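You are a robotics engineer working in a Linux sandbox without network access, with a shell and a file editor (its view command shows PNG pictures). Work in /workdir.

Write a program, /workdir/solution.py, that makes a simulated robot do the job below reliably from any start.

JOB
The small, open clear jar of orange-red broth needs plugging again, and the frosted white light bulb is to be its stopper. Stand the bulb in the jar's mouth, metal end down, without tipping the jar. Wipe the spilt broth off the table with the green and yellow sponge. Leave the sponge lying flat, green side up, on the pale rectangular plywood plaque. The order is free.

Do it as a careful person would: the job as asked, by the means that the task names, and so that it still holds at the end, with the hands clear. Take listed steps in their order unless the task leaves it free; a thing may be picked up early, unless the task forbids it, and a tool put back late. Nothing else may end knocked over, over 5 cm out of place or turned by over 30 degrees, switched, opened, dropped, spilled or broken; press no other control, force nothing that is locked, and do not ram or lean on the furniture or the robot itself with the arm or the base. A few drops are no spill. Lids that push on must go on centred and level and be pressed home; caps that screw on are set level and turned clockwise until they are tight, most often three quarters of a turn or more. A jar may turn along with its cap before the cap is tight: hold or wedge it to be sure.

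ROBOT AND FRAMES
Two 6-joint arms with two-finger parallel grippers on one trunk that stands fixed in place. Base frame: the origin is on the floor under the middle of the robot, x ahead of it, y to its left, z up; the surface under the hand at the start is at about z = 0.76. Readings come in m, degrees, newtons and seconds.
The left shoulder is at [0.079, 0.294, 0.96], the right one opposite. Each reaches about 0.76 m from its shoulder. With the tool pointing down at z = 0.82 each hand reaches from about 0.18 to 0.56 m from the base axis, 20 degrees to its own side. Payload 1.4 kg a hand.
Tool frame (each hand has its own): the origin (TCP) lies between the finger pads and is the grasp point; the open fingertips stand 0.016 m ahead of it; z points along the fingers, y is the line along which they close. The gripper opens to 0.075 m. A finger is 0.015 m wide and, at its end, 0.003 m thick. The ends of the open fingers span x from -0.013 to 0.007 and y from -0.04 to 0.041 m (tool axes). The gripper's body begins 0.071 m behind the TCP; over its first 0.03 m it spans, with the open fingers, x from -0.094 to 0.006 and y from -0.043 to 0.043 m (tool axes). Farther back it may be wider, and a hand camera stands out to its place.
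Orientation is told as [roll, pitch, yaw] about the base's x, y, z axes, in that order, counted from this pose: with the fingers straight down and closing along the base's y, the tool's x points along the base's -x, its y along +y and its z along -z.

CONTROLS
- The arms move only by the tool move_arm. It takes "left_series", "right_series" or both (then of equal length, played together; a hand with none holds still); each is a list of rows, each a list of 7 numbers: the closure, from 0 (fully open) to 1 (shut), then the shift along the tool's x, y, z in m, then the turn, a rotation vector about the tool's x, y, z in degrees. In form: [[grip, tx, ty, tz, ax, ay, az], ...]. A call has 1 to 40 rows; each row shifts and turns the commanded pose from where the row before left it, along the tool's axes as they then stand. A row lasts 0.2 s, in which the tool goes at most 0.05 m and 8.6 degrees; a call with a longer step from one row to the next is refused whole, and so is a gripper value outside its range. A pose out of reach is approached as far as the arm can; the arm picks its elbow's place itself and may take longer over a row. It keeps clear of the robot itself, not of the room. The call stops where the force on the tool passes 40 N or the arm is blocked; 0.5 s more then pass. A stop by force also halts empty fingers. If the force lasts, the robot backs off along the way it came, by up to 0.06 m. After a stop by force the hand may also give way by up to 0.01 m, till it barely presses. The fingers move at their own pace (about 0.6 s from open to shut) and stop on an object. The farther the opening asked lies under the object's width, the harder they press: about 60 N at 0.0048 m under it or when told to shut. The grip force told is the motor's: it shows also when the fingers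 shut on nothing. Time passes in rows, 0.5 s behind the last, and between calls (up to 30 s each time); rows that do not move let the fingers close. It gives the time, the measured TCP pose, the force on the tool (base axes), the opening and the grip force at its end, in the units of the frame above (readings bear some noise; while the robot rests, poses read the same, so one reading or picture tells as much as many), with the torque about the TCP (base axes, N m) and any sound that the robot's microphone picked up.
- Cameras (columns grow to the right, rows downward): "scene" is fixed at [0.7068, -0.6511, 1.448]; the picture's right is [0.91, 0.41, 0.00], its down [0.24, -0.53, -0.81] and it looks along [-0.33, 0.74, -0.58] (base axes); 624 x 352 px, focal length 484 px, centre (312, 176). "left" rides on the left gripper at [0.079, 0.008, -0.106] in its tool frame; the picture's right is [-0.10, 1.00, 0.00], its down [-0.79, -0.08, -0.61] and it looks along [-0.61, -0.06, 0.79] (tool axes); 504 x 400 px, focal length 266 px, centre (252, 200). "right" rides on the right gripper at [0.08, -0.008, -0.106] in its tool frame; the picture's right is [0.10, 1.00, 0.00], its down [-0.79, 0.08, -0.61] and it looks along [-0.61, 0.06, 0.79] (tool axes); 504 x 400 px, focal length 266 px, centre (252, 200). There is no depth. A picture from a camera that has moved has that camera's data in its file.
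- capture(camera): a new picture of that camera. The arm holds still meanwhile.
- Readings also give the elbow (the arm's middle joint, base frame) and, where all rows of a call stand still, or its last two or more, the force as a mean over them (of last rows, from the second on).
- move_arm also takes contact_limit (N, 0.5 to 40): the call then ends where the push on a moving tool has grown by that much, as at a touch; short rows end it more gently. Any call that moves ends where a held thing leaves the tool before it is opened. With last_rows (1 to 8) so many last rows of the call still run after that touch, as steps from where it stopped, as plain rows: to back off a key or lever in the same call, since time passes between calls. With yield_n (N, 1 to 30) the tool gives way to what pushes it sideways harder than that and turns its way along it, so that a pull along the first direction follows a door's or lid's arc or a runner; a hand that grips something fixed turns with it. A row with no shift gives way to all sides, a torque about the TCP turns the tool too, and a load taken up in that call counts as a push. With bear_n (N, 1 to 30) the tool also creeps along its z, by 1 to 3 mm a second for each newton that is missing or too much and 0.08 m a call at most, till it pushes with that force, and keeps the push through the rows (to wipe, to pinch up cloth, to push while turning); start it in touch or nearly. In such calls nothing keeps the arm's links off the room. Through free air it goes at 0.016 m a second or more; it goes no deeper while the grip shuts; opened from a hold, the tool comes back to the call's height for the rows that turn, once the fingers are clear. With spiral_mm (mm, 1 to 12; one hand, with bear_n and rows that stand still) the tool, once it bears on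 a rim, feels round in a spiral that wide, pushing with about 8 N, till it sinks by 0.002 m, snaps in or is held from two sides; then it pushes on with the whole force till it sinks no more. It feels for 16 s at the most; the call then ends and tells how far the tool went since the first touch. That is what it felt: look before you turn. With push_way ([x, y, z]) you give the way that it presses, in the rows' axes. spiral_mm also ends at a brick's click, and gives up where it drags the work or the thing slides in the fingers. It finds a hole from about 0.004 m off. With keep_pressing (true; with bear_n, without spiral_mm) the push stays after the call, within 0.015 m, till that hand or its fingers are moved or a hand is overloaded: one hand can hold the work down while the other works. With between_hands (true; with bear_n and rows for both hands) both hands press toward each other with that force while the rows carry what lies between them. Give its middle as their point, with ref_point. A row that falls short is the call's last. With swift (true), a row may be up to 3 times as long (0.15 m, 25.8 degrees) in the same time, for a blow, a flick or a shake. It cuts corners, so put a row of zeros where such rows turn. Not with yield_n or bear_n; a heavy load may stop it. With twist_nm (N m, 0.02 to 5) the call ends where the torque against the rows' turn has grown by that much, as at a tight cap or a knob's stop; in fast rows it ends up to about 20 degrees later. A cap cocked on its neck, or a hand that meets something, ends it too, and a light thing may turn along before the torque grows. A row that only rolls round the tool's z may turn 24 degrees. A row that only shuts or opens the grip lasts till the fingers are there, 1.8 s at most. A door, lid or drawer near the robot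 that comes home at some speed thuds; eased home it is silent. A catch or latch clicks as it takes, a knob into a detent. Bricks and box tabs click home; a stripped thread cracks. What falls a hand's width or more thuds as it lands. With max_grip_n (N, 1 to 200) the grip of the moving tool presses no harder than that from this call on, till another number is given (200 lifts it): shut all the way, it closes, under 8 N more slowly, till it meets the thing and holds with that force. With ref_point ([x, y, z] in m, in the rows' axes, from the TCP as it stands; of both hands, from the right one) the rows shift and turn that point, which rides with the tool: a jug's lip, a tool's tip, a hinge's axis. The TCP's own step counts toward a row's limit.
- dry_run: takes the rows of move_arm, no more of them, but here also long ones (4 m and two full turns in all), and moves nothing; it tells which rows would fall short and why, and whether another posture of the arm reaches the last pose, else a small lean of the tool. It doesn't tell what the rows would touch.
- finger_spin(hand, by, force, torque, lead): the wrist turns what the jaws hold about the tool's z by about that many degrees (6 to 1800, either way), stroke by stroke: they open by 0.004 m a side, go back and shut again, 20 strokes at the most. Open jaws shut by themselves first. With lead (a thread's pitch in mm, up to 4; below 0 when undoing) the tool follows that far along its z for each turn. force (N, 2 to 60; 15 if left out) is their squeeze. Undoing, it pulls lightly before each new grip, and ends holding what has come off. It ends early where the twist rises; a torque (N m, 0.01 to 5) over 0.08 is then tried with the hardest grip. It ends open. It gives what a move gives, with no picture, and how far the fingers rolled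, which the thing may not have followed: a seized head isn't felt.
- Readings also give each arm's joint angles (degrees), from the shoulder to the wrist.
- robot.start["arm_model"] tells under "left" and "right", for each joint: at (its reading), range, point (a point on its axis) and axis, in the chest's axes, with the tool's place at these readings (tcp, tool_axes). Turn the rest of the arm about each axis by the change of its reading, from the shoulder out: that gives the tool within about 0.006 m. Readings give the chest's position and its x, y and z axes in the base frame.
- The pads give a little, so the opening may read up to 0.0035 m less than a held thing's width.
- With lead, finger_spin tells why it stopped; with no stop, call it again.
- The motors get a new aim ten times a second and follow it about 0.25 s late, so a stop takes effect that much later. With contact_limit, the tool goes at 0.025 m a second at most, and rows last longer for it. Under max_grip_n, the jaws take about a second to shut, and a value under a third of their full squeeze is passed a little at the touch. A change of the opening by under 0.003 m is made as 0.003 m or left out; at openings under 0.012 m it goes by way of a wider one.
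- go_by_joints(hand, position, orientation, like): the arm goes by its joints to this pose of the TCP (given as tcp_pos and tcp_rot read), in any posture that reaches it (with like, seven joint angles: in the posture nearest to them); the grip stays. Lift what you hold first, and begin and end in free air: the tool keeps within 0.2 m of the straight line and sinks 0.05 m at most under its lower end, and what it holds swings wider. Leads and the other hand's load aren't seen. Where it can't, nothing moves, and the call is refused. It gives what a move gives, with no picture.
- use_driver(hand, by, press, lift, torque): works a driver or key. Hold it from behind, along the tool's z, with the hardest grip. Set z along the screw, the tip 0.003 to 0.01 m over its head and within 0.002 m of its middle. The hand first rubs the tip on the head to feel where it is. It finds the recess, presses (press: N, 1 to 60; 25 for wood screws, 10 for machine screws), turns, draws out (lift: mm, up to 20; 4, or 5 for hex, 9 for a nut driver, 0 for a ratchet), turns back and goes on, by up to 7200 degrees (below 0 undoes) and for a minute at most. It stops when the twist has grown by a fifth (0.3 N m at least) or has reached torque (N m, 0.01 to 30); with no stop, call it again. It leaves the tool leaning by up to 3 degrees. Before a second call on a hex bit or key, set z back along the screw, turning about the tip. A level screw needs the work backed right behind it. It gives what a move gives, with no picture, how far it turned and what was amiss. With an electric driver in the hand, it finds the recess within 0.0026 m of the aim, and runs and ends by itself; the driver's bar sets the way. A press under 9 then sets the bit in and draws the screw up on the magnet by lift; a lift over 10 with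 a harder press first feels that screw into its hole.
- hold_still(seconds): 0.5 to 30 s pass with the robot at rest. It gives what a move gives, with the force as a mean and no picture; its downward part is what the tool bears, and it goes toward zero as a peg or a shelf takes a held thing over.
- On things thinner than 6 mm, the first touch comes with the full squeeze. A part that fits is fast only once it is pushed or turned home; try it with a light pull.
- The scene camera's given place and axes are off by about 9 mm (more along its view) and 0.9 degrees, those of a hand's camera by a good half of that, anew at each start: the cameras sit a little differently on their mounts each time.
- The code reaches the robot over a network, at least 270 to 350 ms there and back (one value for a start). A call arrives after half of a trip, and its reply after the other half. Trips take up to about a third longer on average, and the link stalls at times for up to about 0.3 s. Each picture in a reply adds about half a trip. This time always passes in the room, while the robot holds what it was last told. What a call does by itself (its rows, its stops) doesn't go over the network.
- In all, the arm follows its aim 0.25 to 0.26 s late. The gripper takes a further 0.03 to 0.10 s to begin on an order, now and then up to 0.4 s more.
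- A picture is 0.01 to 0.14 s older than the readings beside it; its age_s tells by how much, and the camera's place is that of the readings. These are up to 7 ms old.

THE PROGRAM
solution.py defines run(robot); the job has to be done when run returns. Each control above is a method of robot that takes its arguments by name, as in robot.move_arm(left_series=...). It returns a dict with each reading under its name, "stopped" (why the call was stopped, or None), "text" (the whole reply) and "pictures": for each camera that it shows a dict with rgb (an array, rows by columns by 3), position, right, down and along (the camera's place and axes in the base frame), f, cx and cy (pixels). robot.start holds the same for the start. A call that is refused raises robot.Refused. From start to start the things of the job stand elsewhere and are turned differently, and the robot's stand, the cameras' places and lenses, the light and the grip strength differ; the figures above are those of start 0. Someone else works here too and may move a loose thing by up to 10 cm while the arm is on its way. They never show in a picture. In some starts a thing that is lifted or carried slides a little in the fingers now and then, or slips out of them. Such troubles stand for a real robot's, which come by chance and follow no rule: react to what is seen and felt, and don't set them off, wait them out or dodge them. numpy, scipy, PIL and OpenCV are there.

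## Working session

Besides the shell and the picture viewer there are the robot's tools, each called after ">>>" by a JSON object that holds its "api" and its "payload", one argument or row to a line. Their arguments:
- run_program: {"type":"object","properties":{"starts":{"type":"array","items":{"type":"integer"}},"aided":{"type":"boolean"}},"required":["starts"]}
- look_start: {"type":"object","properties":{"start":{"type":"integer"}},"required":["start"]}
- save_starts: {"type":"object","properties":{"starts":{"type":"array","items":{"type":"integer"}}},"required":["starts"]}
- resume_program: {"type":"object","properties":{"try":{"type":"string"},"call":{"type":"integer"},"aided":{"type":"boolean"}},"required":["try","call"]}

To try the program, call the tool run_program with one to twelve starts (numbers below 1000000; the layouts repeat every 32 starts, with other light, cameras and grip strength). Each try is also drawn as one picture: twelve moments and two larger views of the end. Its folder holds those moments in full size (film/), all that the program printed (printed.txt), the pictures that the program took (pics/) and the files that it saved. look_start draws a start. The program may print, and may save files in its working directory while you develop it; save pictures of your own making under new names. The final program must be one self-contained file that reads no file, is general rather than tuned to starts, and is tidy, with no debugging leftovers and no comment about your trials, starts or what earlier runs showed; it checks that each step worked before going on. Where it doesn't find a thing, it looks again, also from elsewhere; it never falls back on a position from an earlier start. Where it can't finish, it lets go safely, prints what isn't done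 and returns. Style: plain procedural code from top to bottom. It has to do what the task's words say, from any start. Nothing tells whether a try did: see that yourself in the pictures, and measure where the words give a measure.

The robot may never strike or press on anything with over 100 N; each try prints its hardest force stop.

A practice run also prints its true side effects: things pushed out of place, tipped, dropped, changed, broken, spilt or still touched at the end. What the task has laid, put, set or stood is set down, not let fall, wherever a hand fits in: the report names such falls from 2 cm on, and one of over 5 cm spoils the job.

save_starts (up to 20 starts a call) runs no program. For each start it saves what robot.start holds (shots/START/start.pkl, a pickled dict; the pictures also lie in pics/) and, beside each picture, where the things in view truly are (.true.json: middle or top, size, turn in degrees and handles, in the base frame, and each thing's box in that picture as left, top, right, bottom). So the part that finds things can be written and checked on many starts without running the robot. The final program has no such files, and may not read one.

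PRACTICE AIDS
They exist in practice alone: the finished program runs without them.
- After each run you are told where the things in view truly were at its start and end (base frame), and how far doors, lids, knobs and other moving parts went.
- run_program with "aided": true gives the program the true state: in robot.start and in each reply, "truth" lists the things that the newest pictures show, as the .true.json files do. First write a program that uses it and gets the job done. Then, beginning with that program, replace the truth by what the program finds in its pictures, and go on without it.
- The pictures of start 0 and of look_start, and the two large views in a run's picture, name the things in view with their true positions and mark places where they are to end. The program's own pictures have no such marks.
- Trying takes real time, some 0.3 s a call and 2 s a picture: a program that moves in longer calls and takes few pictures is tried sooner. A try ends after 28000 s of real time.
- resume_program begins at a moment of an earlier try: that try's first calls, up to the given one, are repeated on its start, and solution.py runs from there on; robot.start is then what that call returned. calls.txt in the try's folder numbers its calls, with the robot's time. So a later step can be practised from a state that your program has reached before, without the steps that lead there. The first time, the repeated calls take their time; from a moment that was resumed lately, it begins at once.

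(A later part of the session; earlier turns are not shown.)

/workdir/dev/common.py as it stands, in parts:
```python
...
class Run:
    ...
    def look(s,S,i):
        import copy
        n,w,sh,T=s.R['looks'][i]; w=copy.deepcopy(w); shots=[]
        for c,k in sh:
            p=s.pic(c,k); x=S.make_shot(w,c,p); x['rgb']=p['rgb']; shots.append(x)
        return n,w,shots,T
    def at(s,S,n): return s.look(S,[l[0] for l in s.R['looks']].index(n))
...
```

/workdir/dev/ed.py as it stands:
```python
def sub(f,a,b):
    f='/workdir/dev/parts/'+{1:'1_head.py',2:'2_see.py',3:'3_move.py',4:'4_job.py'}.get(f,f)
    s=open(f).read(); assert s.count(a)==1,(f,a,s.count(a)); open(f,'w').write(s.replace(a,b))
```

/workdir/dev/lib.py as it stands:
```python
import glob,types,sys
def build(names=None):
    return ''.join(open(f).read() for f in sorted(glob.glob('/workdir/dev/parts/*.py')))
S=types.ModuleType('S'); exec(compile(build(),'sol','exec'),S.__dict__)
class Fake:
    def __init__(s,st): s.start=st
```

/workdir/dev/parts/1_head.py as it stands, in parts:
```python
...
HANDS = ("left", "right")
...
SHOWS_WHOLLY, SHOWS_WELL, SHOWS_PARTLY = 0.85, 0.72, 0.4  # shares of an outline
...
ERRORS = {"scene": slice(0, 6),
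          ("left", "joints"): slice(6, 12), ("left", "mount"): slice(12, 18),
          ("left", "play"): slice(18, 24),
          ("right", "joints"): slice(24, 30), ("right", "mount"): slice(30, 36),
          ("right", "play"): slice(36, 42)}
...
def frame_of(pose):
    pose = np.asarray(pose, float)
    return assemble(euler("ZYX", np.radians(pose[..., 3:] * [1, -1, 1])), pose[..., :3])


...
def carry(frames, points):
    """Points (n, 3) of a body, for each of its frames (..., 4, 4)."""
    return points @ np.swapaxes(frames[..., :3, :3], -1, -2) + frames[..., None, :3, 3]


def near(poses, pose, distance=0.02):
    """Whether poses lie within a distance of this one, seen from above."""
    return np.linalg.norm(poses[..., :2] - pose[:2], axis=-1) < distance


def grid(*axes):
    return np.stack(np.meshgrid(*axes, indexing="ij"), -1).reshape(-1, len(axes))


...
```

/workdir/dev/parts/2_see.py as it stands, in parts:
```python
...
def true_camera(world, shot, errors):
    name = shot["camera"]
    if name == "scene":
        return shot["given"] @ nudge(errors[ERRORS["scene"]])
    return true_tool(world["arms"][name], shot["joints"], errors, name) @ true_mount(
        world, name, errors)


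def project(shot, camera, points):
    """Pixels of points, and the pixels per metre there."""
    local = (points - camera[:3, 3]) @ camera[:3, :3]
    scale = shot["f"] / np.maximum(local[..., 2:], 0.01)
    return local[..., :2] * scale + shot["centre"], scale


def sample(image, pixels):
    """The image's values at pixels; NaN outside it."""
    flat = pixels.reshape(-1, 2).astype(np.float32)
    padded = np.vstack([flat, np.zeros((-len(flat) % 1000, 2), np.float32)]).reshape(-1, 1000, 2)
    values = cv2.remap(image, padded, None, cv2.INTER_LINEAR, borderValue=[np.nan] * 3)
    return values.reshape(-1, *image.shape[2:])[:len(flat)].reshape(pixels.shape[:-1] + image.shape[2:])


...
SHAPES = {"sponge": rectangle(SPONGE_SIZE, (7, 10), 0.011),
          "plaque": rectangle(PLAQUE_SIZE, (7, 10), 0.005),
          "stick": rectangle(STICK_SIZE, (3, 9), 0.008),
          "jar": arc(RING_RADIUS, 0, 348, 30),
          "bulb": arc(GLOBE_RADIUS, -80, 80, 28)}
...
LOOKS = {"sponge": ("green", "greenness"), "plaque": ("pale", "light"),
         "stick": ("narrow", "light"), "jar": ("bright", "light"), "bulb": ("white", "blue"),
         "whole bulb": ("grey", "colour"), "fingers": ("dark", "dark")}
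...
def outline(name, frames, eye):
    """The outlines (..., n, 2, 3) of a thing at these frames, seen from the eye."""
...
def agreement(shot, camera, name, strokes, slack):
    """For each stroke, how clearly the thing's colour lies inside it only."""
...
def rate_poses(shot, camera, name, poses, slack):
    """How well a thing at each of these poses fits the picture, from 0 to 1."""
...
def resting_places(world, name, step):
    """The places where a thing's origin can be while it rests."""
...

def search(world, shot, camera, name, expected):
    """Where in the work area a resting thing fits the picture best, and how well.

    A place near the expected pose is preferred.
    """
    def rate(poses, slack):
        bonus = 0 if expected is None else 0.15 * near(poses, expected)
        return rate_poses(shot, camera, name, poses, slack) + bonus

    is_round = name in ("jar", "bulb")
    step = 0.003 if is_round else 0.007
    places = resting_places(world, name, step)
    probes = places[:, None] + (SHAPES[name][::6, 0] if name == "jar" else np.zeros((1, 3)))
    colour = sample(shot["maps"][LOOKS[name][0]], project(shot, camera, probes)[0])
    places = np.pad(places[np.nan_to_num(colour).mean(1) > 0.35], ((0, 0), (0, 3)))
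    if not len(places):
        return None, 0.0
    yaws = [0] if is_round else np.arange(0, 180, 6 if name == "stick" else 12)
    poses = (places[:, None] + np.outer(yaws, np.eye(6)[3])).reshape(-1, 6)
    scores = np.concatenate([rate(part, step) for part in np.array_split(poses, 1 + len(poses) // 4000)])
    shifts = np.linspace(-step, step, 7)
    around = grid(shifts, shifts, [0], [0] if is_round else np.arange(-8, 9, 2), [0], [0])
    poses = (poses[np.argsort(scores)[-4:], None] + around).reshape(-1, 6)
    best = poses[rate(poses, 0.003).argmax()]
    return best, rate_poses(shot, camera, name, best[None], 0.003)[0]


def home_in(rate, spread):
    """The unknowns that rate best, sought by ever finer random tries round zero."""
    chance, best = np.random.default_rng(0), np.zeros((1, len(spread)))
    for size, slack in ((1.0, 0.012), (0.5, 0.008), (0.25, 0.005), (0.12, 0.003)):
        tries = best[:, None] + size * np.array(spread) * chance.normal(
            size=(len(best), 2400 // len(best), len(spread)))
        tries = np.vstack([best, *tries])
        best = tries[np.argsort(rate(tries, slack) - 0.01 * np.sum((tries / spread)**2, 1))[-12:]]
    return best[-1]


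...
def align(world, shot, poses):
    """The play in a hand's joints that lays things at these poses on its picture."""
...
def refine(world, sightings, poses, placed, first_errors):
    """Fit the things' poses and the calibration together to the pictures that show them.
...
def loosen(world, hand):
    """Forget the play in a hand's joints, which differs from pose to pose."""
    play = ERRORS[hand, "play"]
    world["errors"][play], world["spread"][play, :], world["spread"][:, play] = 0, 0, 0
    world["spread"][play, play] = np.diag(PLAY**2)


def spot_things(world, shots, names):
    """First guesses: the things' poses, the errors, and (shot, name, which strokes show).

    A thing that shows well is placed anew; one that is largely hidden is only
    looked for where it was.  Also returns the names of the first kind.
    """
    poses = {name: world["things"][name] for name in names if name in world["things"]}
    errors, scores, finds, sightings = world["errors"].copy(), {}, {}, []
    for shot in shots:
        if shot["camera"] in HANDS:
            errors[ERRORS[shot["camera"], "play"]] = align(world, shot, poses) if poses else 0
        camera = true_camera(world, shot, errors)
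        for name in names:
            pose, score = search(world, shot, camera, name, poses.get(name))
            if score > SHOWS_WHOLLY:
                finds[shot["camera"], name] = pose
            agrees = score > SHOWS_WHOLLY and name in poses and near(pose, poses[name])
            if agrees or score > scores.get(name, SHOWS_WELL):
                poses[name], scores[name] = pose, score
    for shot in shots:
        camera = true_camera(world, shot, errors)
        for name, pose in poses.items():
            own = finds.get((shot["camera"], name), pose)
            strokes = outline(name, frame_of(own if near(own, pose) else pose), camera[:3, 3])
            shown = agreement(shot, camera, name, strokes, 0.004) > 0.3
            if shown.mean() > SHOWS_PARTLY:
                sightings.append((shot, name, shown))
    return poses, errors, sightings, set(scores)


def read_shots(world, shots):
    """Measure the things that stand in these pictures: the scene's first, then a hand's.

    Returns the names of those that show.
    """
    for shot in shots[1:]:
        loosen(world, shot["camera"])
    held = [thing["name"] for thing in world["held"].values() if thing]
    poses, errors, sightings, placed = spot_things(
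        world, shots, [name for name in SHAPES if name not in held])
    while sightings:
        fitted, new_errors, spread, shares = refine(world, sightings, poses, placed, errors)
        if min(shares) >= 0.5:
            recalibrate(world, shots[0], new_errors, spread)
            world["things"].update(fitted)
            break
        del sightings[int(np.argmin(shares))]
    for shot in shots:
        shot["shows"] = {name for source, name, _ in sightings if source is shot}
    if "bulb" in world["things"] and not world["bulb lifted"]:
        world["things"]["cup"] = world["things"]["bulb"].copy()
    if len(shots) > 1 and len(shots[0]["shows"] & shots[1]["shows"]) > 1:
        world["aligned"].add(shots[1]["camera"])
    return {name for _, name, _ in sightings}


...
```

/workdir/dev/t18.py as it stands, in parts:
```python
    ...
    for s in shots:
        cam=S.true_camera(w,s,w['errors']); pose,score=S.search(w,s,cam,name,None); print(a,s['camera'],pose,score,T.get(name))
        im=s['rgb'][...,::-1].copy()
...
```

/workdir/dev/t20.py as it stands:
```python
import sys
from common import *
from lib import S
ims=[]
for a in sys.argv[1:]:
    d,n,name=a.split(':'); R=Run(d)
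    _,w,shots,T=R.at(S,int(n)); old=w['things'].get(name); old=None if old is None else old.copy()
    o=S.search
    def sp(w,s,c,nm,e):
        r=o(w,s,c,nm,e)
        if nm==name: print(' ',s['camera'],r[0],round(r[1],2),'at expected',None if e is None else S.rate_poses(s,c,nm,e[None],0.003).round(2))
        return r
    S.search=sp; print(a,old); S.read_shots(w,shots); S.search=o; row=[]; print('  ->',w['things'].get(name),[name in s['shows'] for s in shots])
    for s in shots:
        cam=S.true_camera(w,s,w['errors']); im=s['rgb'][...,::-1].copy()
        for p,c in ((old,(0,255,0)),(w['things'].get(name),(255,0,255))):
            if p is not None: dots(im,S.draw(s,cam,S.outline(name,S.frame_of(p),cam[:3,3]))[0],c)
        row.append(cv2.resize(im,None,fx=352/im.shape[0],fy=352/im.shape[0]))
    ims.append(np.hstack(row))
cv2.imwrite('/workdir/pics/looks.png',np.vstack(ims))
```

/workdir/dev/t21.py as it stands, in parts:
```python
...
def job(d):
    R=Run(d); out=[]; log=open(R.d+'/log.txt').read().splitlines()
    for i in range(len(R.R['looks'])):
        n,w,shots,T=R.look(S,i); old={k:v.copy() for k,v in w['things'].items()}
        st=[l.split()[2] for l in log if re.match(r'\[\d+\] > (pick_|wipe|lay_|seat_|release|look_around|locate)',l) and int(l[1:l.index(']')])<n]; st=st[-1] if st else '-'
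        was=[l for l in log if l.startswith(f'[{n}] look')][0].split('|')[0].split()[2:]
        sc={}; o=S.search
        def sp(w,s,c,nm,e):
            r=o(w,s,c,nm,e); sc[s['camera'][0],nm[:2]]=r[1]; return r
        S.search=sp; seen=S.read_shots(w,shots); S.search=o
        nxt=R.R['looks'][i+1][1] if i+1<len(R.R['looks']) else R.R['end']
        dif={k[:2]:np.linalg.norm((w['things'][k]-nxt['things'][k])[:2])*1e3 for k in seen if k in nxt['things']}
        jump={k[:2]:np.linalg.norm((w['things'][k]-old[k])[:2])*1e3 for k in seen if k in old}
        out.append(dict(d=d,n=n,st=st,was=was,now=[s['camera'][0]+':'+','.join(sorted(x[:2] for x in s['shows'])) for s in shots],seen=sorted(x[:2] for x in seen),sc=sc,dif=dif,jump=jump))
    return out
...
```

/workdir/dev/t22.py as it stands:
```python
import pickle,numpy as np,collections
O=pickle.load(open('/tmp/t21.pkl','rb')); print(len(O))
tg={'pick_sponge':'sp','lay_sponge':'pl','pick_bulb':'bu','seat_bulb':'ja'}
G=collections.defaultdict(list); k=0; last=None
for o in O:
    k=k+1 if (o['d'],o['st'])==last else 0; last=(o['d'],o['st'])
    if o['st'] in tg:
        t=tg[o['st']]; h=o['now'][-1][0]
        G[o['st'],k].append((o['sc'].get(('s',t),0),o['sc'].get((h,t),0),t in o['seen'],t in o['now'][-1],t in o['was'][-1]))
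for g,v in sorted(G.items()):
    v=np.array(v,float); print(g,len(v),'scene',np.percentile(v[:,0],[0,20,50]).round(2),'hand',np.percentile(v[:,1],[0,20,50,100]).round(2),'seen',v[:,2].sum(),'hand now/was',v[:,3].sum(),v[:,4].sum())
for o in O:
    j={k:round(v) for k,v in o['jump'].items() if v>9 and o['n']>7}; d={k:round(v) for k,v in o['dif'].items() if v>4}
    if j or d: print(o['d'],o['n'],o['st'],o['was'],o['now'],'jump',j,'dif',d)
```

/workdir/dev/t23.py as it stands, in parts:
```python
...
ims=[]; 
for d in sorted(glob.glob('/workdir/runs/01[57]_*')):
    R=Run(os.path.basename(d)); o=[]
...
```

```bash
cd /workdir/dev; python - <<'E'
from ed import sub
s=open('parts/2_see.py').read()
a=s.index('def search'); b=s.index('def home_in')
s=s[:a]+'''def familiarity(world, name, poses):
    """What speaks for poses near the one where the thing was seen last."""
    return 0.3 * near(poses, world["things"].get(name, np.full(6, np.inf)))


def search(world, shot, camera, name):
    """Where in the work area a resting thing fits the picture best, and how well."""
    is_round = name in ("jar", "bulb")
    step = 0.003 if is_round else 0.007
    places = resting_places(world, name, step)
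    probes = places[:, None] + (SHAPES[name][::6, 0] if name == "jar" else np.zeros((1, 3)))
    colour = sample(shot["maps"][LOOKS[name][0]], project(shot, camera, probes)[0])
    places = np.pad(places[np.nan_to_num(colour).mean(1) > 0.35], ((0, 0), (0, 3)))
    if not len(places):
        return np.zeros(6), 0.0
    yaws = [0] if is_round else np.arange(0, 180, 6 if name == "stick" else 12)
    poses = (places[:, None] + np.outer(yaws, np.eye(6)[3])).reshape(-1, 6)
    scores = np.concatenate([rate_poses(shot, camera, name, part, step)
                             for part in np.array_split(poses, 1 + len(poses) // 4000)])
    rough = poses[np.argsort(scores + familiarity(world, name, poses))[-4:]]
    shifts = np.linspace(-step, step, 7)
    around = grid(shifts, shifts, [0], [0] if is_round else np.arange(-8, 9, 2), [0], [0])
    poses = (rough[:, None] + around).reshape(-1, 6)
    scores = rate_poses(shot, camera, name, poses, 0.003)
    best = np.argmax(scores + np.repeat(familiarity(world, name, rough), len(around)))
    return poses[best], scores[best]


'''+s[b:]
a=s.index('def spot_things'); b=s.index('def read_shots')
s=s[:a]+'''def spot_things(world, shots, names):
    """First guesses: the things' poses, the errors, and (shot, name, which strokes show).

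    A thing that shows well is placed anew, and their names are returned too; one
    that is largely hidden is only looked for where it was.  From afar, the bulb
    outside its cup is not told from the empty cup or the arms, so it is left to
    a hand's camera.
    """
    poses = {name: world["things"][name] for name in names if name in world["things"]}
    errors, merits, placed, whole = world["errors"].copy(), {}, set(), {}
    for shot in shots:
        if shot["camera"] in HANDS and poses:
            errors[ERRORS[shot["camera"], "play"]] = align(world, shot, poses)
        camera = true_camera(world, shot, errors)
        for name in names:
            if name == "bulb" and world["bulb lifted"] and shot["camera"] == "scene":
                continue
            pose, score = search(world, shot, camera, name)
            if score > SHOWS_WHOLLY:
                whole[shot["camera"], name] = pose
            merit = min(score, SHOWS_WHOLLY) + familiarity(world, name, pose)
            if merit >= merits.get(name, SHOWS_WELL):
                merits[name] = merit
                poses[name] = pose if score >= SHOWS_WELL else world["things"][name]
                placed = placed | {name} if score >= SHOWS_WELL else placed - {name}
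    sightings = []
    for shot in shots:
        camera = true_camera(world, shot, errors)
        for name, pose in poses.items():
            own = whole.get((shot["camera"], name), pose)
            strokes = outline(name, frame_of(own if near(own, pose) else pose), camera[:3, 3])
            shown = agreement(shot, camera, name, strokes, 0.004) > 0.3
            if shown.mean() > SHOWS_PARTLY:
                sightings.append((shot, name, shown))
    return poses, errors, sightings, placed


'''+s[b:]
open('parts/2_see.py','w').write(s)
E
sed -i 's/def sp(w,s,c,nm,e):/def sp(w,s,c,nm,e=None):/; s/r=o(w,s,c,nm,e)/r=o(w,s,c,nm)/' t20.py t21.py; sed -i "s/pose,score=S.search(w,s,cam,name,None)/pose,score=S.search(w,s,cam,name)/" t18.py
sed -i "s/j={k:round(v) for k,v in o\['jump'\].items() if v>9 and o\['n'\]>7}; d={k:round(v) for k,v in o\['dif'\].items() if v>4}/j={k:round(v) for k,v in o['jump'].items() if v>(25 if k=='st' else 9) and o['n']>7}; d={k:round(v) for k,v in o['dif'].items() if v>(25 if k=='st' else 4)}/" t22.py
export OMP_NUM_THREADS=1 OPENBLAS_NUM_THREADS=1; python t21.py '017_*' '015_*'; python t22.py
```

```text
509
('lay_sponge', 0) 23 scene [0.72 0.89 0.99] hand [0.7 0.9 1.  1. ] seen 23.0 hand now/was 23.0 23.0
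('lay_sponge', 1) 23 scene [0.48 0.65 0.74] hand [0.15 0.24 0.32 1.  ] seen 23.0 hand now/was 8.0 7.0
('lay_sponge', 2) 3 scene [0.78 0.87 1.  ] hand [0.2  0.49 0.92 0.99] seen 3.0 hand now/was 2.0 2.0
('lay_sponge', 3) 2 scene [1. 1. 1.] hand [0.97 0.97 0.98 1.  ] seen 2.0 hand now/was 2.0 2.0
('lay_sponge', 4) 2 scene [0.69 0.69 0.7 ] hand [0.54 0.54 0.54 0.55] seen 2.0 hand now/was 1.0 1.0
('pick_bulb', 0) 22 scene [1. 1. 1.] hand [0.94 0.99 1.   1.  ] seen 22.0 hand now/was 22.0 22.0
('pick_bulb', 1) 22 scene [0.59 1.   1.  ] hand [0.83 0.94 0.97 1.  ] seen 22.0 hand now/was 22.0 22.0
('pick_bulb', 2) 11 scene [0.4  0.76 1.  ] hand [0.27 0.49 0.67 0.89] seen 11.0 hand now/was 9.0 9.0
('pick_sponge', 0) 25 scene [0.56 1.   1.  ] hand [0.79 0.99 1.   1.  ] seen 25.0 hand now/was 25.0 25.0
('pick_sponge', 1) 25 scene [0.15 0.89 0.94] hand [0.99 1.   1.   1.  ] seen 25.0 hand now/was 25.0 25.0
('seat_bulb', 0) 23 scene [0.25 0.58 0.94] hand [0.57 0.84 0.94 1.  ] seen 23.0 hand now/was 23.0 23.0
('seat_bulb', 1) 23 scene [0.7  0.85 0.88] hand [0.16 0.31 0.47 0.84] seen 23.0 hand now/was 17.0 13.0
('seat_bulb', 2) 23 scene [0.59 0.72 0.79] hand [0.23 0.47 0.59 0.72] seen 23.0 hand now/was 22.0 19.0
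('seat_bulb', 3) 1 scene [0.74 0.74 0.74] hand [0.63 0.63 0.63 0.63] seen 1.0 hand now/was 1.0 1.0
017_start100 77 pick_bulb ['s:bu,ja,sp,st', 'r:bu,st'] ['s:bu,ja,sp,st', 'r:bu,st'] jump {} dif {'sp': 14}
017_start100 88 seat_bulb ['s:ja,sp,st', 'r:ja,st'] ['s:ja,sp,st', 'r:ja,st'] jump {'sp': 14} dif {}
017_start103 77 pick_bulb ['s:bu,sp,st', 'r:ja,sp'] ['s:bu,ja,sp,st', 'r:ja,sp'] jump {} dif {'ja': 24}
017_start103 88 seat_bulb ['s:ja,sp,st', 'r:ja,st'] ['s:ja,sp,st', 'r:ja,st'] jump {'ja': 24} dif {}
017_start104 57 lay_sponge ['s:bu,ja,pl,st', 'l:bu,pl'] ['s:bu,ja,st', 'l:pl'] jump {'pl': 26} dif {}
017_start104 61 lay_sponge ['s:bu,ja,pl,st', 'l:pl,st'] ['s:bu,ja,pl,st', 'l:bu,pl,st'] jump {'pl': 27} dif {}
017_start107 19 pick_sponge ['s:bu,ja,pl,sp,st', 'l:pl,sp,st'] ['s:bu,ja,pl,sp,st', 'l:pl,sp,st'] jump {} dif {'pl': 10}
017_start107 30 look_around ['s:bu,ja,pl,sp,st', 'l:ja,pl,sp'] ['s:bu,ja,pl,sp,st', 'l:ja,pl,sp,st'] jump {'pl': 9} dif {}
017_start107 37 pick_sponge ['s:bu,ja,pl,sp,st', 'l:pl,sp,st'] ['s:bu,ja,pl,sp,st', 'l:pl,sp,st'] jump {} dif {'pl': 11}
017_start108 52 lay_sponge ['s:bu,ja,pl,st', 'l:bu,pl'] ['s:bu,ja,pl', 'l:bu,pl,st'] jump {} dif {'st': 491}
017_start108 66 look_around ['s:bu,ja,sp,st', 'r:bu,ja,sp'] ['s:bu,ja,sp', 'r:bu,ja,pl,sp,st'] jump {'st': 493} dif {'st': 493}
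017_start108 79 pick_bulb ['s:bu,ja,sp,st', 'r:bu,ja'] ['s:bu,ja,sp', 'r:bu,ja,st'] jump {'st': 491} dif {'st': 492}
017_start109 46 wipe ['s:bu,ja', 'l:bu,st'] ['s:bu,ja', 'l:bu,pl,st'] jump {'st': 138} dif {}
017_start110 63 release ['s:bu,ja,sp,st', 'l:sp'] ['s:bu,ja,sp,st', 'l:pl,sp'] jump {'sp': 12} dif {}
015_start23 13 locate_spill ['s:bu,ja,pl', 'l:st'] ['s:bu,ja,pl', 'l:ja,st'] jump {} dif {'bu': 4, 'ja': 4, 'pl': 4}
015_start23 56 lay_sponge ['s:bu,ja', 'l:pl'] ['s:bu,ja,pl', 'l:pl'] jump {} dif {'pl': 23}
015_start23 62 lay_sponge ['s:bu,ja,pl', 'l:bu,pl'] ['s:bu,ja,pl', 'l:bu,pl'] jump {'pl': 23} dif {}
015_start27 65 look_around ['s:bu,ja,st', 'r:bu,ja,sp,st'] ['s:bu,ja,st', 'r:bu,ja,sp,st'] jump {} dif {'st': 36}
015_start27 68 look_around ['s:ja,st', 'r:bu,ja,st'] ['s:ja,st', 'r:bu,ja,st'] jump {'st': 35} dif {}
015_start30 76 seat_bulb ['s:bu,ja,pl,st', 'l:ja'] ['s:bu,ja,pl,st', 'l:ja'] jump {} dif {'bu': 116}
015_start30 90 release ['s:bu,pl,st', 'l:bu'] ['s:bu,pl,st', 'l:bu'] jump {'bu': 115} dif {}
015_start30 93 look_around ['s:pl,st', 'l:bu,pl,st'] ['s:bu,pl,st', 'l:bu,pl,st'] jump {} dif {'bu': 22}
015_start30 96 look_around ['s:bu,pl,st', 'l:pl,st'] ['s:bu,pl,st', 'l:bu,ja,pl,st'] jump {'bu': 22} dif {}
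```

```bash
cd /workdir/dev; cat > t24.py <<'E'
from common import *
from lib import S
R=Run('017_start104'); n,w,shots,T=R.at(S,57)
S.loosen(w,'left'); poses,errors,sg,placed=S.spot_things(w,shots,['plaque','stick','jar','bulb']); print(poses['plaque'],placed)
for s,nm,sh in sg:
    if nm=='plaque': print(s['camera'],sh.astype(int))
fe=S.find_edges
def f(shot,name,*a):
    r=fe(shot,name,*a)
    if name=='plaque': print(shot['camera'][0],a[-1],np.round(r,1))
    return r
S.find_edges=f
r=S.refine(w,sg,poses,placed,errors); print(r[0]['plaque'],r[3])
E
python t24.py
```

```text
[  0.349   -0.0863   0.772  114.       0.       0.    ] {'bulb', 'stick', 'plaque', 'jar'}
scene [0 0 0 0 0 0 1 1 1 1 1 1 1 1 1 1 1 1 1 1 1 1 1 1 1 1 1 1 1 1 1 0 1 0]
left [0 0 0 0 0 0 0 0 0 0 1 1 1 1 1 1 1 1 1 1 1 1 1 1 1 1 1 1 1 1 0 0 0 0]
s 8 [ 0.8  1.   1.   1.   1.   1.   0.8  0.8  0.8  0.8  0.8 -1.  -1.  -1.  -1.2 -1.2 -1.  -1.  -1.  -0.5 -1.  -1.  -1.  -1.  -0.8  1.2]
l 8 [ 1.5  1.2  1.   0.8  0.8  0.5  0.5  1.5 -1.2 -3.2 -4.  -4.2 -3.8 -2.   2.5  2.5  2.2  2.   1.8  1.5]
s 6 [-4.   nan  0.   0.   0.2  0.2  0.2  0.2  0.   0.   0.   4.2  4.2  4.5  4.   4.2  4.2  4.5  0.  -0.2  0.  -0.2 -0.2  2.   2.2  1.8]
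l 6 [ 0.   0.2  0.5  0.5  0.8  0.5  0.8  0.8 -1.2 -2.5 -3.  -2.5 -1.2  1.2  0.8  0.8  0.5  0.5  0.8  0.5]
s 4 [ nan  nan  nan  0.   0.   0.   0.   0.   0.  -0.2 -0.2  nan  nan  nan  nan  nan  nan -1.5  0.   0.   0.  -0.2  1.   2.2  2.2  1.5]
l 4 [ nan  0.   0.2  0.2  0.5  0.5  0.5  2.5  0.5 -1.  -1.2 -1.   0.5  2.8  0.5  0.2  0.2  0.2  0.2  0.2]
s 3 [ nan  nan  nan  0.   0.   0.   0.   0.   0.  -0.2 -0.2  nan  nan  nan  nan  nan  nan  nan  0.   0.2  0.  -0.2  1.8  2.2  2.   1.2]
l 3 [ nan  0.   0.2  0.2  0.2  0.2  0.2  nan  1.2 -0.2 -0.8 -0.2  1.   nan  0.2  0.2  0.   0.2  0.   nan]
s 2 [ nan  nan  nan  0.   0.   0.   0.   0.   0.  -0.2 -0.2  nan  nan  nan  nan  nan  nan  nan  0.   0.   0.  -0.2  nan  nan  nan  1. ]
l 2 [ nan -0.2  0.   0.   0.   0.   0.   nan  1.5  0.  -0.5  0.   1.   nan  0.2  0.   0.   0.  -0.2  nan]
s 2 [ nan  nan  nan  0.   0.   0.   0.   0.   0.  -0.2 -0.2  nan  nan  nan  nan  nan  nan  nan  0.   0.   0.  -0.2  nan  nan  nan  1. ]
l 2 [ nan  0.   0.   0.   0.2  0.2  0.2  nan  1.5  0.  -0.5  0.   1.   nan  0.2  0.   0.   0.   0.   nan]
[  0.3347  -0.0605   0.772  114.1781   0.       0.    ] [np.float64(0.5), np.float64(0.9583333333333334), np.float64(0.9333333333333333), np.float64(1.0), np.float64(0.75), np.float64(0.29411764705882354)]
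```

```bash
cd /workdir/dev; cat > t25.py <<'E'
from common import *
from lib import S
for d in sorted(glob.glob('/workdir/runs/01[57]_*')):
    R=Run(os.path.basename(d)); log=open(R.d+'/log.txt').read(); n0=int(log[:log.index('> lay_sponge')].split('[')[-1].split(']')[0])
    i=[k for k,l in enumerate(R.R['looks']) if l[0]>n0][0]; n,w,shots,T=R.look(S,i); s=shots[1]; col=s['maps']['colour']
    cam=S.true_camera(w,s,w['errors']); P=S.carry(S.frame_of(w['things']['plaque']),S.grid(np.linspace(-.04,.04,9),np.linspace(-.025,.025,7),[0]))
    pl=S.sample(col,S.project(s,cam,P)[0]); pl=pl[np.isfinite(pl[:,0])]
    pls=S.sample(shots[0]['maps']['colour'],S.project(shots[0],S.true_camera(w,shots[0],w['errors']),P)[0])
    g=s['maps']['green'][:,230:270].mean(1); top=np.argmax(g>0.6); y=col[top-14:top-4,230:270].reshape(-1,3)
    f=lambda c:'b/g %s g/r %.2f'%(np.percentile(c[:,2]/c[:,1],[20,50,80]).round(2),np.median(c[:,1]/c[:,0]))
    print(d[-12:],'yellow',f(y),' plaque',f(pl),' scene',f(pls))
E
python t25.py
```

```text
/015_start21 yellow b/g [0.24 0.26 0.28] g/r 0.90  plaque b/g [0.72 0.74 0.74] g/r 0.94  scene b/g [0.71 0.72 0.74] g/r 0.92
/015_start22 yellow b/g [0.19 0.21 0.23] g/r 0.85  plaque b/g [0.72 0.73 0.74] g/r 0.91  scene b/g [0.68 0.69 0.7 ] g/r 0.89
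/015_start23 yellow b/g [0.26 0.29 0.32] g/r 0.85  plaque b/g [0.7  0.72 0.73] g/r 0.89  scene b/g [0.71 0.71 0.72] g/r 0.86
/015_start24 yellow b/g [0.34 0.36 0.38] g/r 0.90  plaque b/g [0.73 0.73 0.75] g/r 0.93  scene b/g [0.71 0.72 0.72] g/r 0.91
/015_start25 yellow b/g [0.31 0.33 0.35] g/r 0.85  plaque b/g [0.7  0.71 0.72] g/r 0.89  scene b/g [0.72 0.73 0.74] g/r 0.91
/015_start26 yellow b/g [0.27 0.29 0.32] g/r 0.82  plaque b/g [0.72 0.73 0.74] g/r 0.86  scene b/g [0.73 0.73 0.74] g/r 0.90
/015_start27 yellow b/g [0.16 0.19 0.23] g/r 0.81  plaque b/g [0.7  0.71 0.72] g/r 0.88  scene b/g [0.71 0.72 0.72] g/r 0.91
/015_start28 yellow b/g [0.35 0.36 0.38] g/r 0.87  plaque b/g [0.73 0.74 0.75] g/r 0.93  scene b/g [0.69 0.7  0.71] g/r 0.91
/015_start29 yellow b/g [0.25 0.26 0.28] g/r 0.86  plaque b/g [0.72 0.73 0.74] g/r 0.91  scene b/g [0.71 0.71 0.72] g/r 0.88Traceback (most recent call last):
  File "/workdir/dev/t25.py", line 4, in <module>
    R=Run(os.path.basename(d)); log=open(R.d+'/log.txt').read(); n0=int(log[:log.index('> lay_sponge')].split('[')[-1].split(']')[0])
                                                                             ~~~~~~~~~^^^^^^^^^^^^^^^^
ValueError: substring not found
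```

```bash
cd /workdir; ls; wc -l dev/parts/*; cat dev/parts/1_head.py
```

```text
dev
pics
runs
shots
solution.py
start0
  241 dev/parts/1_head.py
  501 dev/parts/2_see.py
  236 dev/parts/3_move.py
  370 dev/parts/4_job.py
 1348 total
"""Stand the bulb in the jar, wipe up the spilt broth, lay the sponge on the plaque.

The things are found by fitting their outlines to the pictures.  As their sizes
are known, the same fits tell how far the cameras and the joints are from their
readings, so the hands are steered by where they truly are.

A pose is [x, y, z, yaw, tilt, roll] in metres and degrees.  A tool with no
angles points straight down; tilt swings its fingers out toward its yaw.
"""

import cv2
import numpy as np
from scipy.linalg import block_diag
from scipy.spatial.transform import Rotation

HANDS = ("left", "right")
TABLE = 0.76
WORK_AREA = ((0.16, 0.84), (-0.42, 0.50))
UP = np.array([0.0, 0.0, 1.0])
POINTING_DOWN = np.diag([-1.0, 1.0, -1.0, 1.0])

# Sizes of the things.  The origin of a flat thing is the middle of its top, the
# jar's the middle of the white ring round its neck, the bulb's that of its globe.
SPONGE_SIZE = (0.092, 0.062, 0.032)
SPONGE_GREEN = 0.005
PLAQUE_SIZE = (0.110, 0.075, 0.012)
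STICK_SIZE = (0.150, 0.018, 0.002)
RING_RADIUS, RING_HEIGHT = 0.0258, 0.0827
JAR_RADIUS, JAR_HEIGHT, BROTH_HEIGHT = 0.033, 0.098, 0.028
GLOBE_RADIUS, GLOBE_IN_CUP = 0.030, 0.080
CUP_RADIUS, CUP_HEIGHT = 0.034, 0.060
SEATED = 0.021  # from the jar's mouth up to the globe's middle
METAL_BEGINS = -0.050  # on the bulb's axis, along which NECK gives its radius
NECK = np.array([[-0.047, 0.0135], [-0.044, 0.0140], [-0.040, 0.0148], [-0.036, 0.0158],
                 [-0.032, 0.0172], [-0.028, 0.0188], [-0.024, 0.0210], [-0.020, 0.0233]])

# The outline of an open finger's end as its hand's camera sees it (tool frame).
FINGER_OUTLINE = np.array([
    [0.007, 0.0526, -0.0315], [0.007, 0.0448, -0.0131], [0.007, 0.0401, 0.0137],
    [0.007, 0.0375, 0.0133], [-0.0046, 0.0375, 0.0141], [-0.0259, 0.0375, -0.0129]])

# The open gripper and its camera as balls: x outward, y, z toward the wrist, radius.
FINGER_BALLS = np.array([
    [0.003, 0.038, -0.009, 0.007], [0.008, 0.040, 0.008, 0.012], [0.010, 0.043, 0.030, 0.015],
    [0.040, 0.042, 0.038, 0.015], [0.012, 0.048, 0.060, 0.018], [0.072, 0.048, 0.062, 0.018],
    [0.018, 0.022, 0.095, 0.028], [0.070, 0.022, 0.095, 0.028]])
CAMERA_BALLS = np.array([[-0.082, 0, 0.108, 0.023], [-0.045, 0, 0.115, 0.012],
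                         [-0.010, 0, 0.125, 0.012]])
GRIPPER = np.vstack([CAMERA_BALLS, FINGER_BALLS, FINGER_BALLS * [1, -1, 1, 1],
                     [0.044, 0, 0.150, 0.050]])
CROSSBAR_FRONT, CROSSBAR_TOP = 0.163, 0.850  # of the robot's body
DRAG = np.radians([0.13, 0.68, 0.4, 0.3, 0.27, 0.2])  # how far friction holds each joint back
AMPLE = 0.025  # room (m) beyond which more is of no use
OVER_ALL = TABLE + 0.135  # a height that clears whatever may be put in the way

# For each hand: poses from which it looks over the table, and one out of the way.
VIEWS = {"left": np.array([[0.33, 0.18, 0.98, -25, 20, 0], [0.40, 0.12, 0.96, -40, 30, 0],
                           [0.34, 0.26, 0.93, -10, 20, 0], [0.30, 0.05, 0.99, -45, 15, 0],
                           [0.24, 0.30, 0.99, 0, 5, 0], [0.46, 0.22, 0.97, -60, 35, 0]]),
         "right": np.array([[0.30, -0.22, 0.98, 30, 25, 0], [0.42, -0.24, 0.95, 50, 40, 0],
                            [0.32, -0.10, 0.97, 10, 30, 0], [0.26, -0.28, 0.99, 10, 5, 0],
                            [0.48, -0.28, 0.98, 75, 35, 0], [0.36, -0.05, 0.99, 35, 25, 0]])}
PARKED = {"left": np.array([0.26, 0.42, 0.99, 10, 10, 0]),
          "right": np.array([0.25, -0.45, 0.99, -25, 10, 0])}

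SPONGE_GRIP_DEPTH = 0.008  # of the tool's origin under the sponge's top
SPONGE_CLOSURE = 0.5
SPONGE_BULGE = 0.007  # how much lower than its size tells a squeezed sponge hangs
WIPING_FORCE = 2.5
WIPING_STRETCH = 0.008  # how far the soft arm gives outward as it presses on the table
GLOBE_IN_HAND = np.array([0.0005, 0.0, -0.005])  # far enough ahead for the fingers to clear the cup
BULB_GRIP_FORCE = 20.0

SHOWS_WHOLLY, SHOWS_WELL, SHOWS_PARTLY = 0.85, 0.72, 0.4  # shares of an outline

# Where each error lies in the vector of calibration errors.
ERRORS = {"scene": slice(0, 6),
          ("left", "joints"): slice(6, 12), ("left", "mount"): slice(12, 18),
          ("left", "play"): slice(18, 24),
          ("right", "joints"): slice(24, 30), ("right", "mount"): slice(30, 36),
          ("right", "play"): slice(36, 42)}
PLAY = np.array([0.0015] * 3 + [0.005] * 3)


class Unfinished(Exception):
    """A step of the job could not be done."""


class Setback(Exception):
    """A step went wrong and is to be begun again."""


# ---------------------------------------------------------------- geometry

def wrap(angle, period=360.0):
    return (angle + period / 2) % period - period / 2


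def heading(yaw):
    yaw = np.radians(yaw)
    return np.stack([np.cos(yaw), np.sin(yaw), np.zeros_like(yaw)], -1)


def unit(vectors):
    return vectors / np.maximum(np.linalg.norm(vectors, axis=-1, keepdims=True), 1e-9)


def assemble(rotation, position):
    """4x4 frames from rotation matrices and positions."""
    frames = np.zeros(np.shape(position)[:-1] + (4, 4))
    frames[..., :3, :3], frames[..., :3, 3], frames[..., 3, 3] = rotation, position, 1
    return frames


def euler(order, angles):
    """Rotation matrices for angles in radians, of any leading shape."""
    flat = Rotation.from_euler(order, np.reshape(angles, (-1, len(order))))
    return flat.as_matrix().reshape(np.shape(angles)[:-1] + (3, 3))


def frame_of(pose):
    pose = np.asarray(pose, float)
    return assemble(euler("ZYX", np.radians(pose[..., 3:] * [1, -1, 1])), pose[..., :3])


def pose_of(frame):
    rotation = Rotation.from_matrix(frame[..., :3, :3].reshape(-1, 3, 3))
    angles = rotation.as_euler("ZYX", degrees=True).reshape(frame.shape[:-2] + (3,))
    return np.concatenate([frame[..., :3, 3], angles * [1, -1, 1]], -1)


def nudge(error):
    """The frame for a small shift (m) and rotation vector (radians)."""
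    return assemble(cv2.Rodrigues(np.array(error[3:], float))[0], error[:3])


def carry(frames, points):
    """Points (n, 3) of a body, for each of its frames (..., 4, 4)."""
    return points @ np.swapaxes(frames[..., :3, :3], -1, -2) + frames[..., None, :3, 3]


def near(poses, pose, distance=0.02):
    """Whether poses lie within a distance of this one, seen from above."""
    return np.linalg.norm(poses[..., :2] - pose[:2], axis=-1) < distance


def grid(*axes):
    return np.stack(np.meshgrid(*axes, indexing="ij"), -1).reshape(-1, len(axes))


# ---------------------------------------------------------------- the arms

def read_arm(start, hand):
    """Link lengths and joint ranges, from the robot's model of the arm."""
    model = start["arm_model"][hand]
    points = np.array(model["point"]) + start["chest position"]
    tool = assemble(np.transpose(model["tool_axes"]),
                    np.add(model["tcp"], start["chest position"]))
    axes = np.array(model["axis"])
    along = np.linalg.lstsq(np.stack([axes[5], -axes[6]], 1), points[6] - points[5], rcond=None)
    wrist = points[5] + along[0][0] * axes[5]
    arm = {"base": np.append(points[0, :2], points[1, 2]),
           "shoulder": np.linalg.norm((points[1] - points[0])[:2]),
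           "links": np.linalg.norm(np.diff([*points[[1, 3, 4]], wrist], axis=0), axis=1),
           "wrist": tool[:3, :3].T @ (wrist - tool[:3, 3])}
    used = [0, 1, 3, 4, 5, 6]
    ranges = np.radians(np.array(model["range"])[used])
    limits = ranges + (joints_for(arm, tool)[0] - np.radians(model["at"])[used])[:, None]
    for joint in (0, 4, 5):
        limits[joint] = np.array([-0.5, 0.5]) * np.ptp(ranges[joint])
    arm["limits"] = limits
    return arm


def tool_at(arm, joints):
    """The tool's frame for joints: swivel, three bends, wrist swing, wrist roll."""
    leans = np.cumsum(joints[..., 1:4], -1)
    out, height = arm["shoulder"] + np.sin(leans) @ arm["links"], np.cos(leans) @ arm["links"]
    swivel = joints[..., 0]
    wrist = arm["base"] + np.stack([out * np.cos(swivel), out * np.sin(swivel), height], -1)
    rotation = euler("Z", joints[..., :1]) @ euler(
        "YXZ", np.concatenate([leans[..., 2:], joints[..., 4:]], -1))
    return assemble(rotation, wrist - rotation @ arm["wrist"])


def joints_for(arm, tool):
    """The joints for tool frames, and the reach (m) that is left to spare."""
    wrist = tool[..., :3, 3] + tool[..., :3, :3] @ arm["wrist"] - arm["base"]
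    swivel = np.arctan2(wrist[..., 1], wrist[..., 0])
    m = euler("Z", -swivel[..., None]) @ tool[..., :3, :3]
    lean = np.arctan2(m[..., 0, 2], m[..., 2, 2]) % (2 * np.pi)
    swing = -np.arcsin(np.clip(m[..., 1, 2], -1, 1))
    roll = np.arctan2(m[..., 1, 0], m[..., 1, 1])
    upper, fore, last = arm["links"]
    out = np.hypot(wrist[..., 0], wrist[..., 1]) - arm["shoulder"] - last * np.sin(lean)
    height = wrist[..., 2] - last * np.cos(lean)
    span = np.hypot(out, height)
    elbow = np.arccos(np.clip((span**2 - upper**2 - fore**2) / (2 * upper * fore), -1, 1))
    shoulder = np.arctan2(out, height) - np.arctan2(fore * np.sin(elbow),
                                                    upper + fore * np.cos(elbow))
    joints = np.stack([swivel, shoulder, elbow, lean - shoulder - elbow, swing, roll], -1)
    return joints, upper + fore - span


def read_tool(reply, hand):
    rotation = euler("xyz", np.radians(reply[hand + "_tcp_rot"]))
    return assemble(rotation, reply[hand + "_tcp_pos"]) @ POINTING_DOWN


def true_tool(arm, joints, errors, hand):
    return tool_at(arm, joints + errors[ERRORS[hand, "joints"]]) @ nudge(
        errors[ERRORS[hand, "play"]])


def joint_error_spread(arm, joints):
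    """The joints' errors turn the tool by degrees but shift it by millimetres only."""
    tool = tool_at(arm, joints)
    steps = np.linalg.inv(tool) @ tool_at(arm, joints + 1e-4 * np.eye(6))
    effect = np.hstack([steps[:, :3, 3], Rotation.from_matrix(steps[:, :3, :3]).as_rotvec()])
    cause = np.linalg.inv(effect.T / 1e-4) * ([0.006] * 3 + [0.05] * 3)
    return cause @ cause.T + 0.008**2 * np.eye(6)


def new_world(robot):
    """All that the program knows: the robot, its errors and the things."""
    world = {"robot": robot, "reply": robot.start, "arms": {}, "mounts": {}, "things": {},
             "errors": np.zeros(42), "aligned": set(), "grip": dict.fromkeys(HANDS, 0.0),
             "held": dict.fromkeys(HANDS), "spill": None, "wet area": None,
             "bulb lifted": False, "barred": {hand: [] for hand in HANDS},
             "lead": dict.fromkeys(HANDS, np.zeros(6))}
    spreads = [np.diag(np.square([0.005, 0.005, 0.009] + [0.01] * 3))]
    for hand in HANDS:
        arm = world["arms"][hand] = read_arm(robot.start, hand)
        tool = read_tool(robot.start, hand)
        world["mounts"][hand] = np.linalg.inv(tool) @ given_camera(robot.start["pictures"][hand])
        spreads += [joint_error_spread(arm, joints_for(arm, tool)[0]),
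                    np.diag(np.square([0.004, 0.004, 0.006] + [0.006] * 3)), np.diag(PLAY**2)]
    world["spread"] = block_diag(*spreads)
    return world
```

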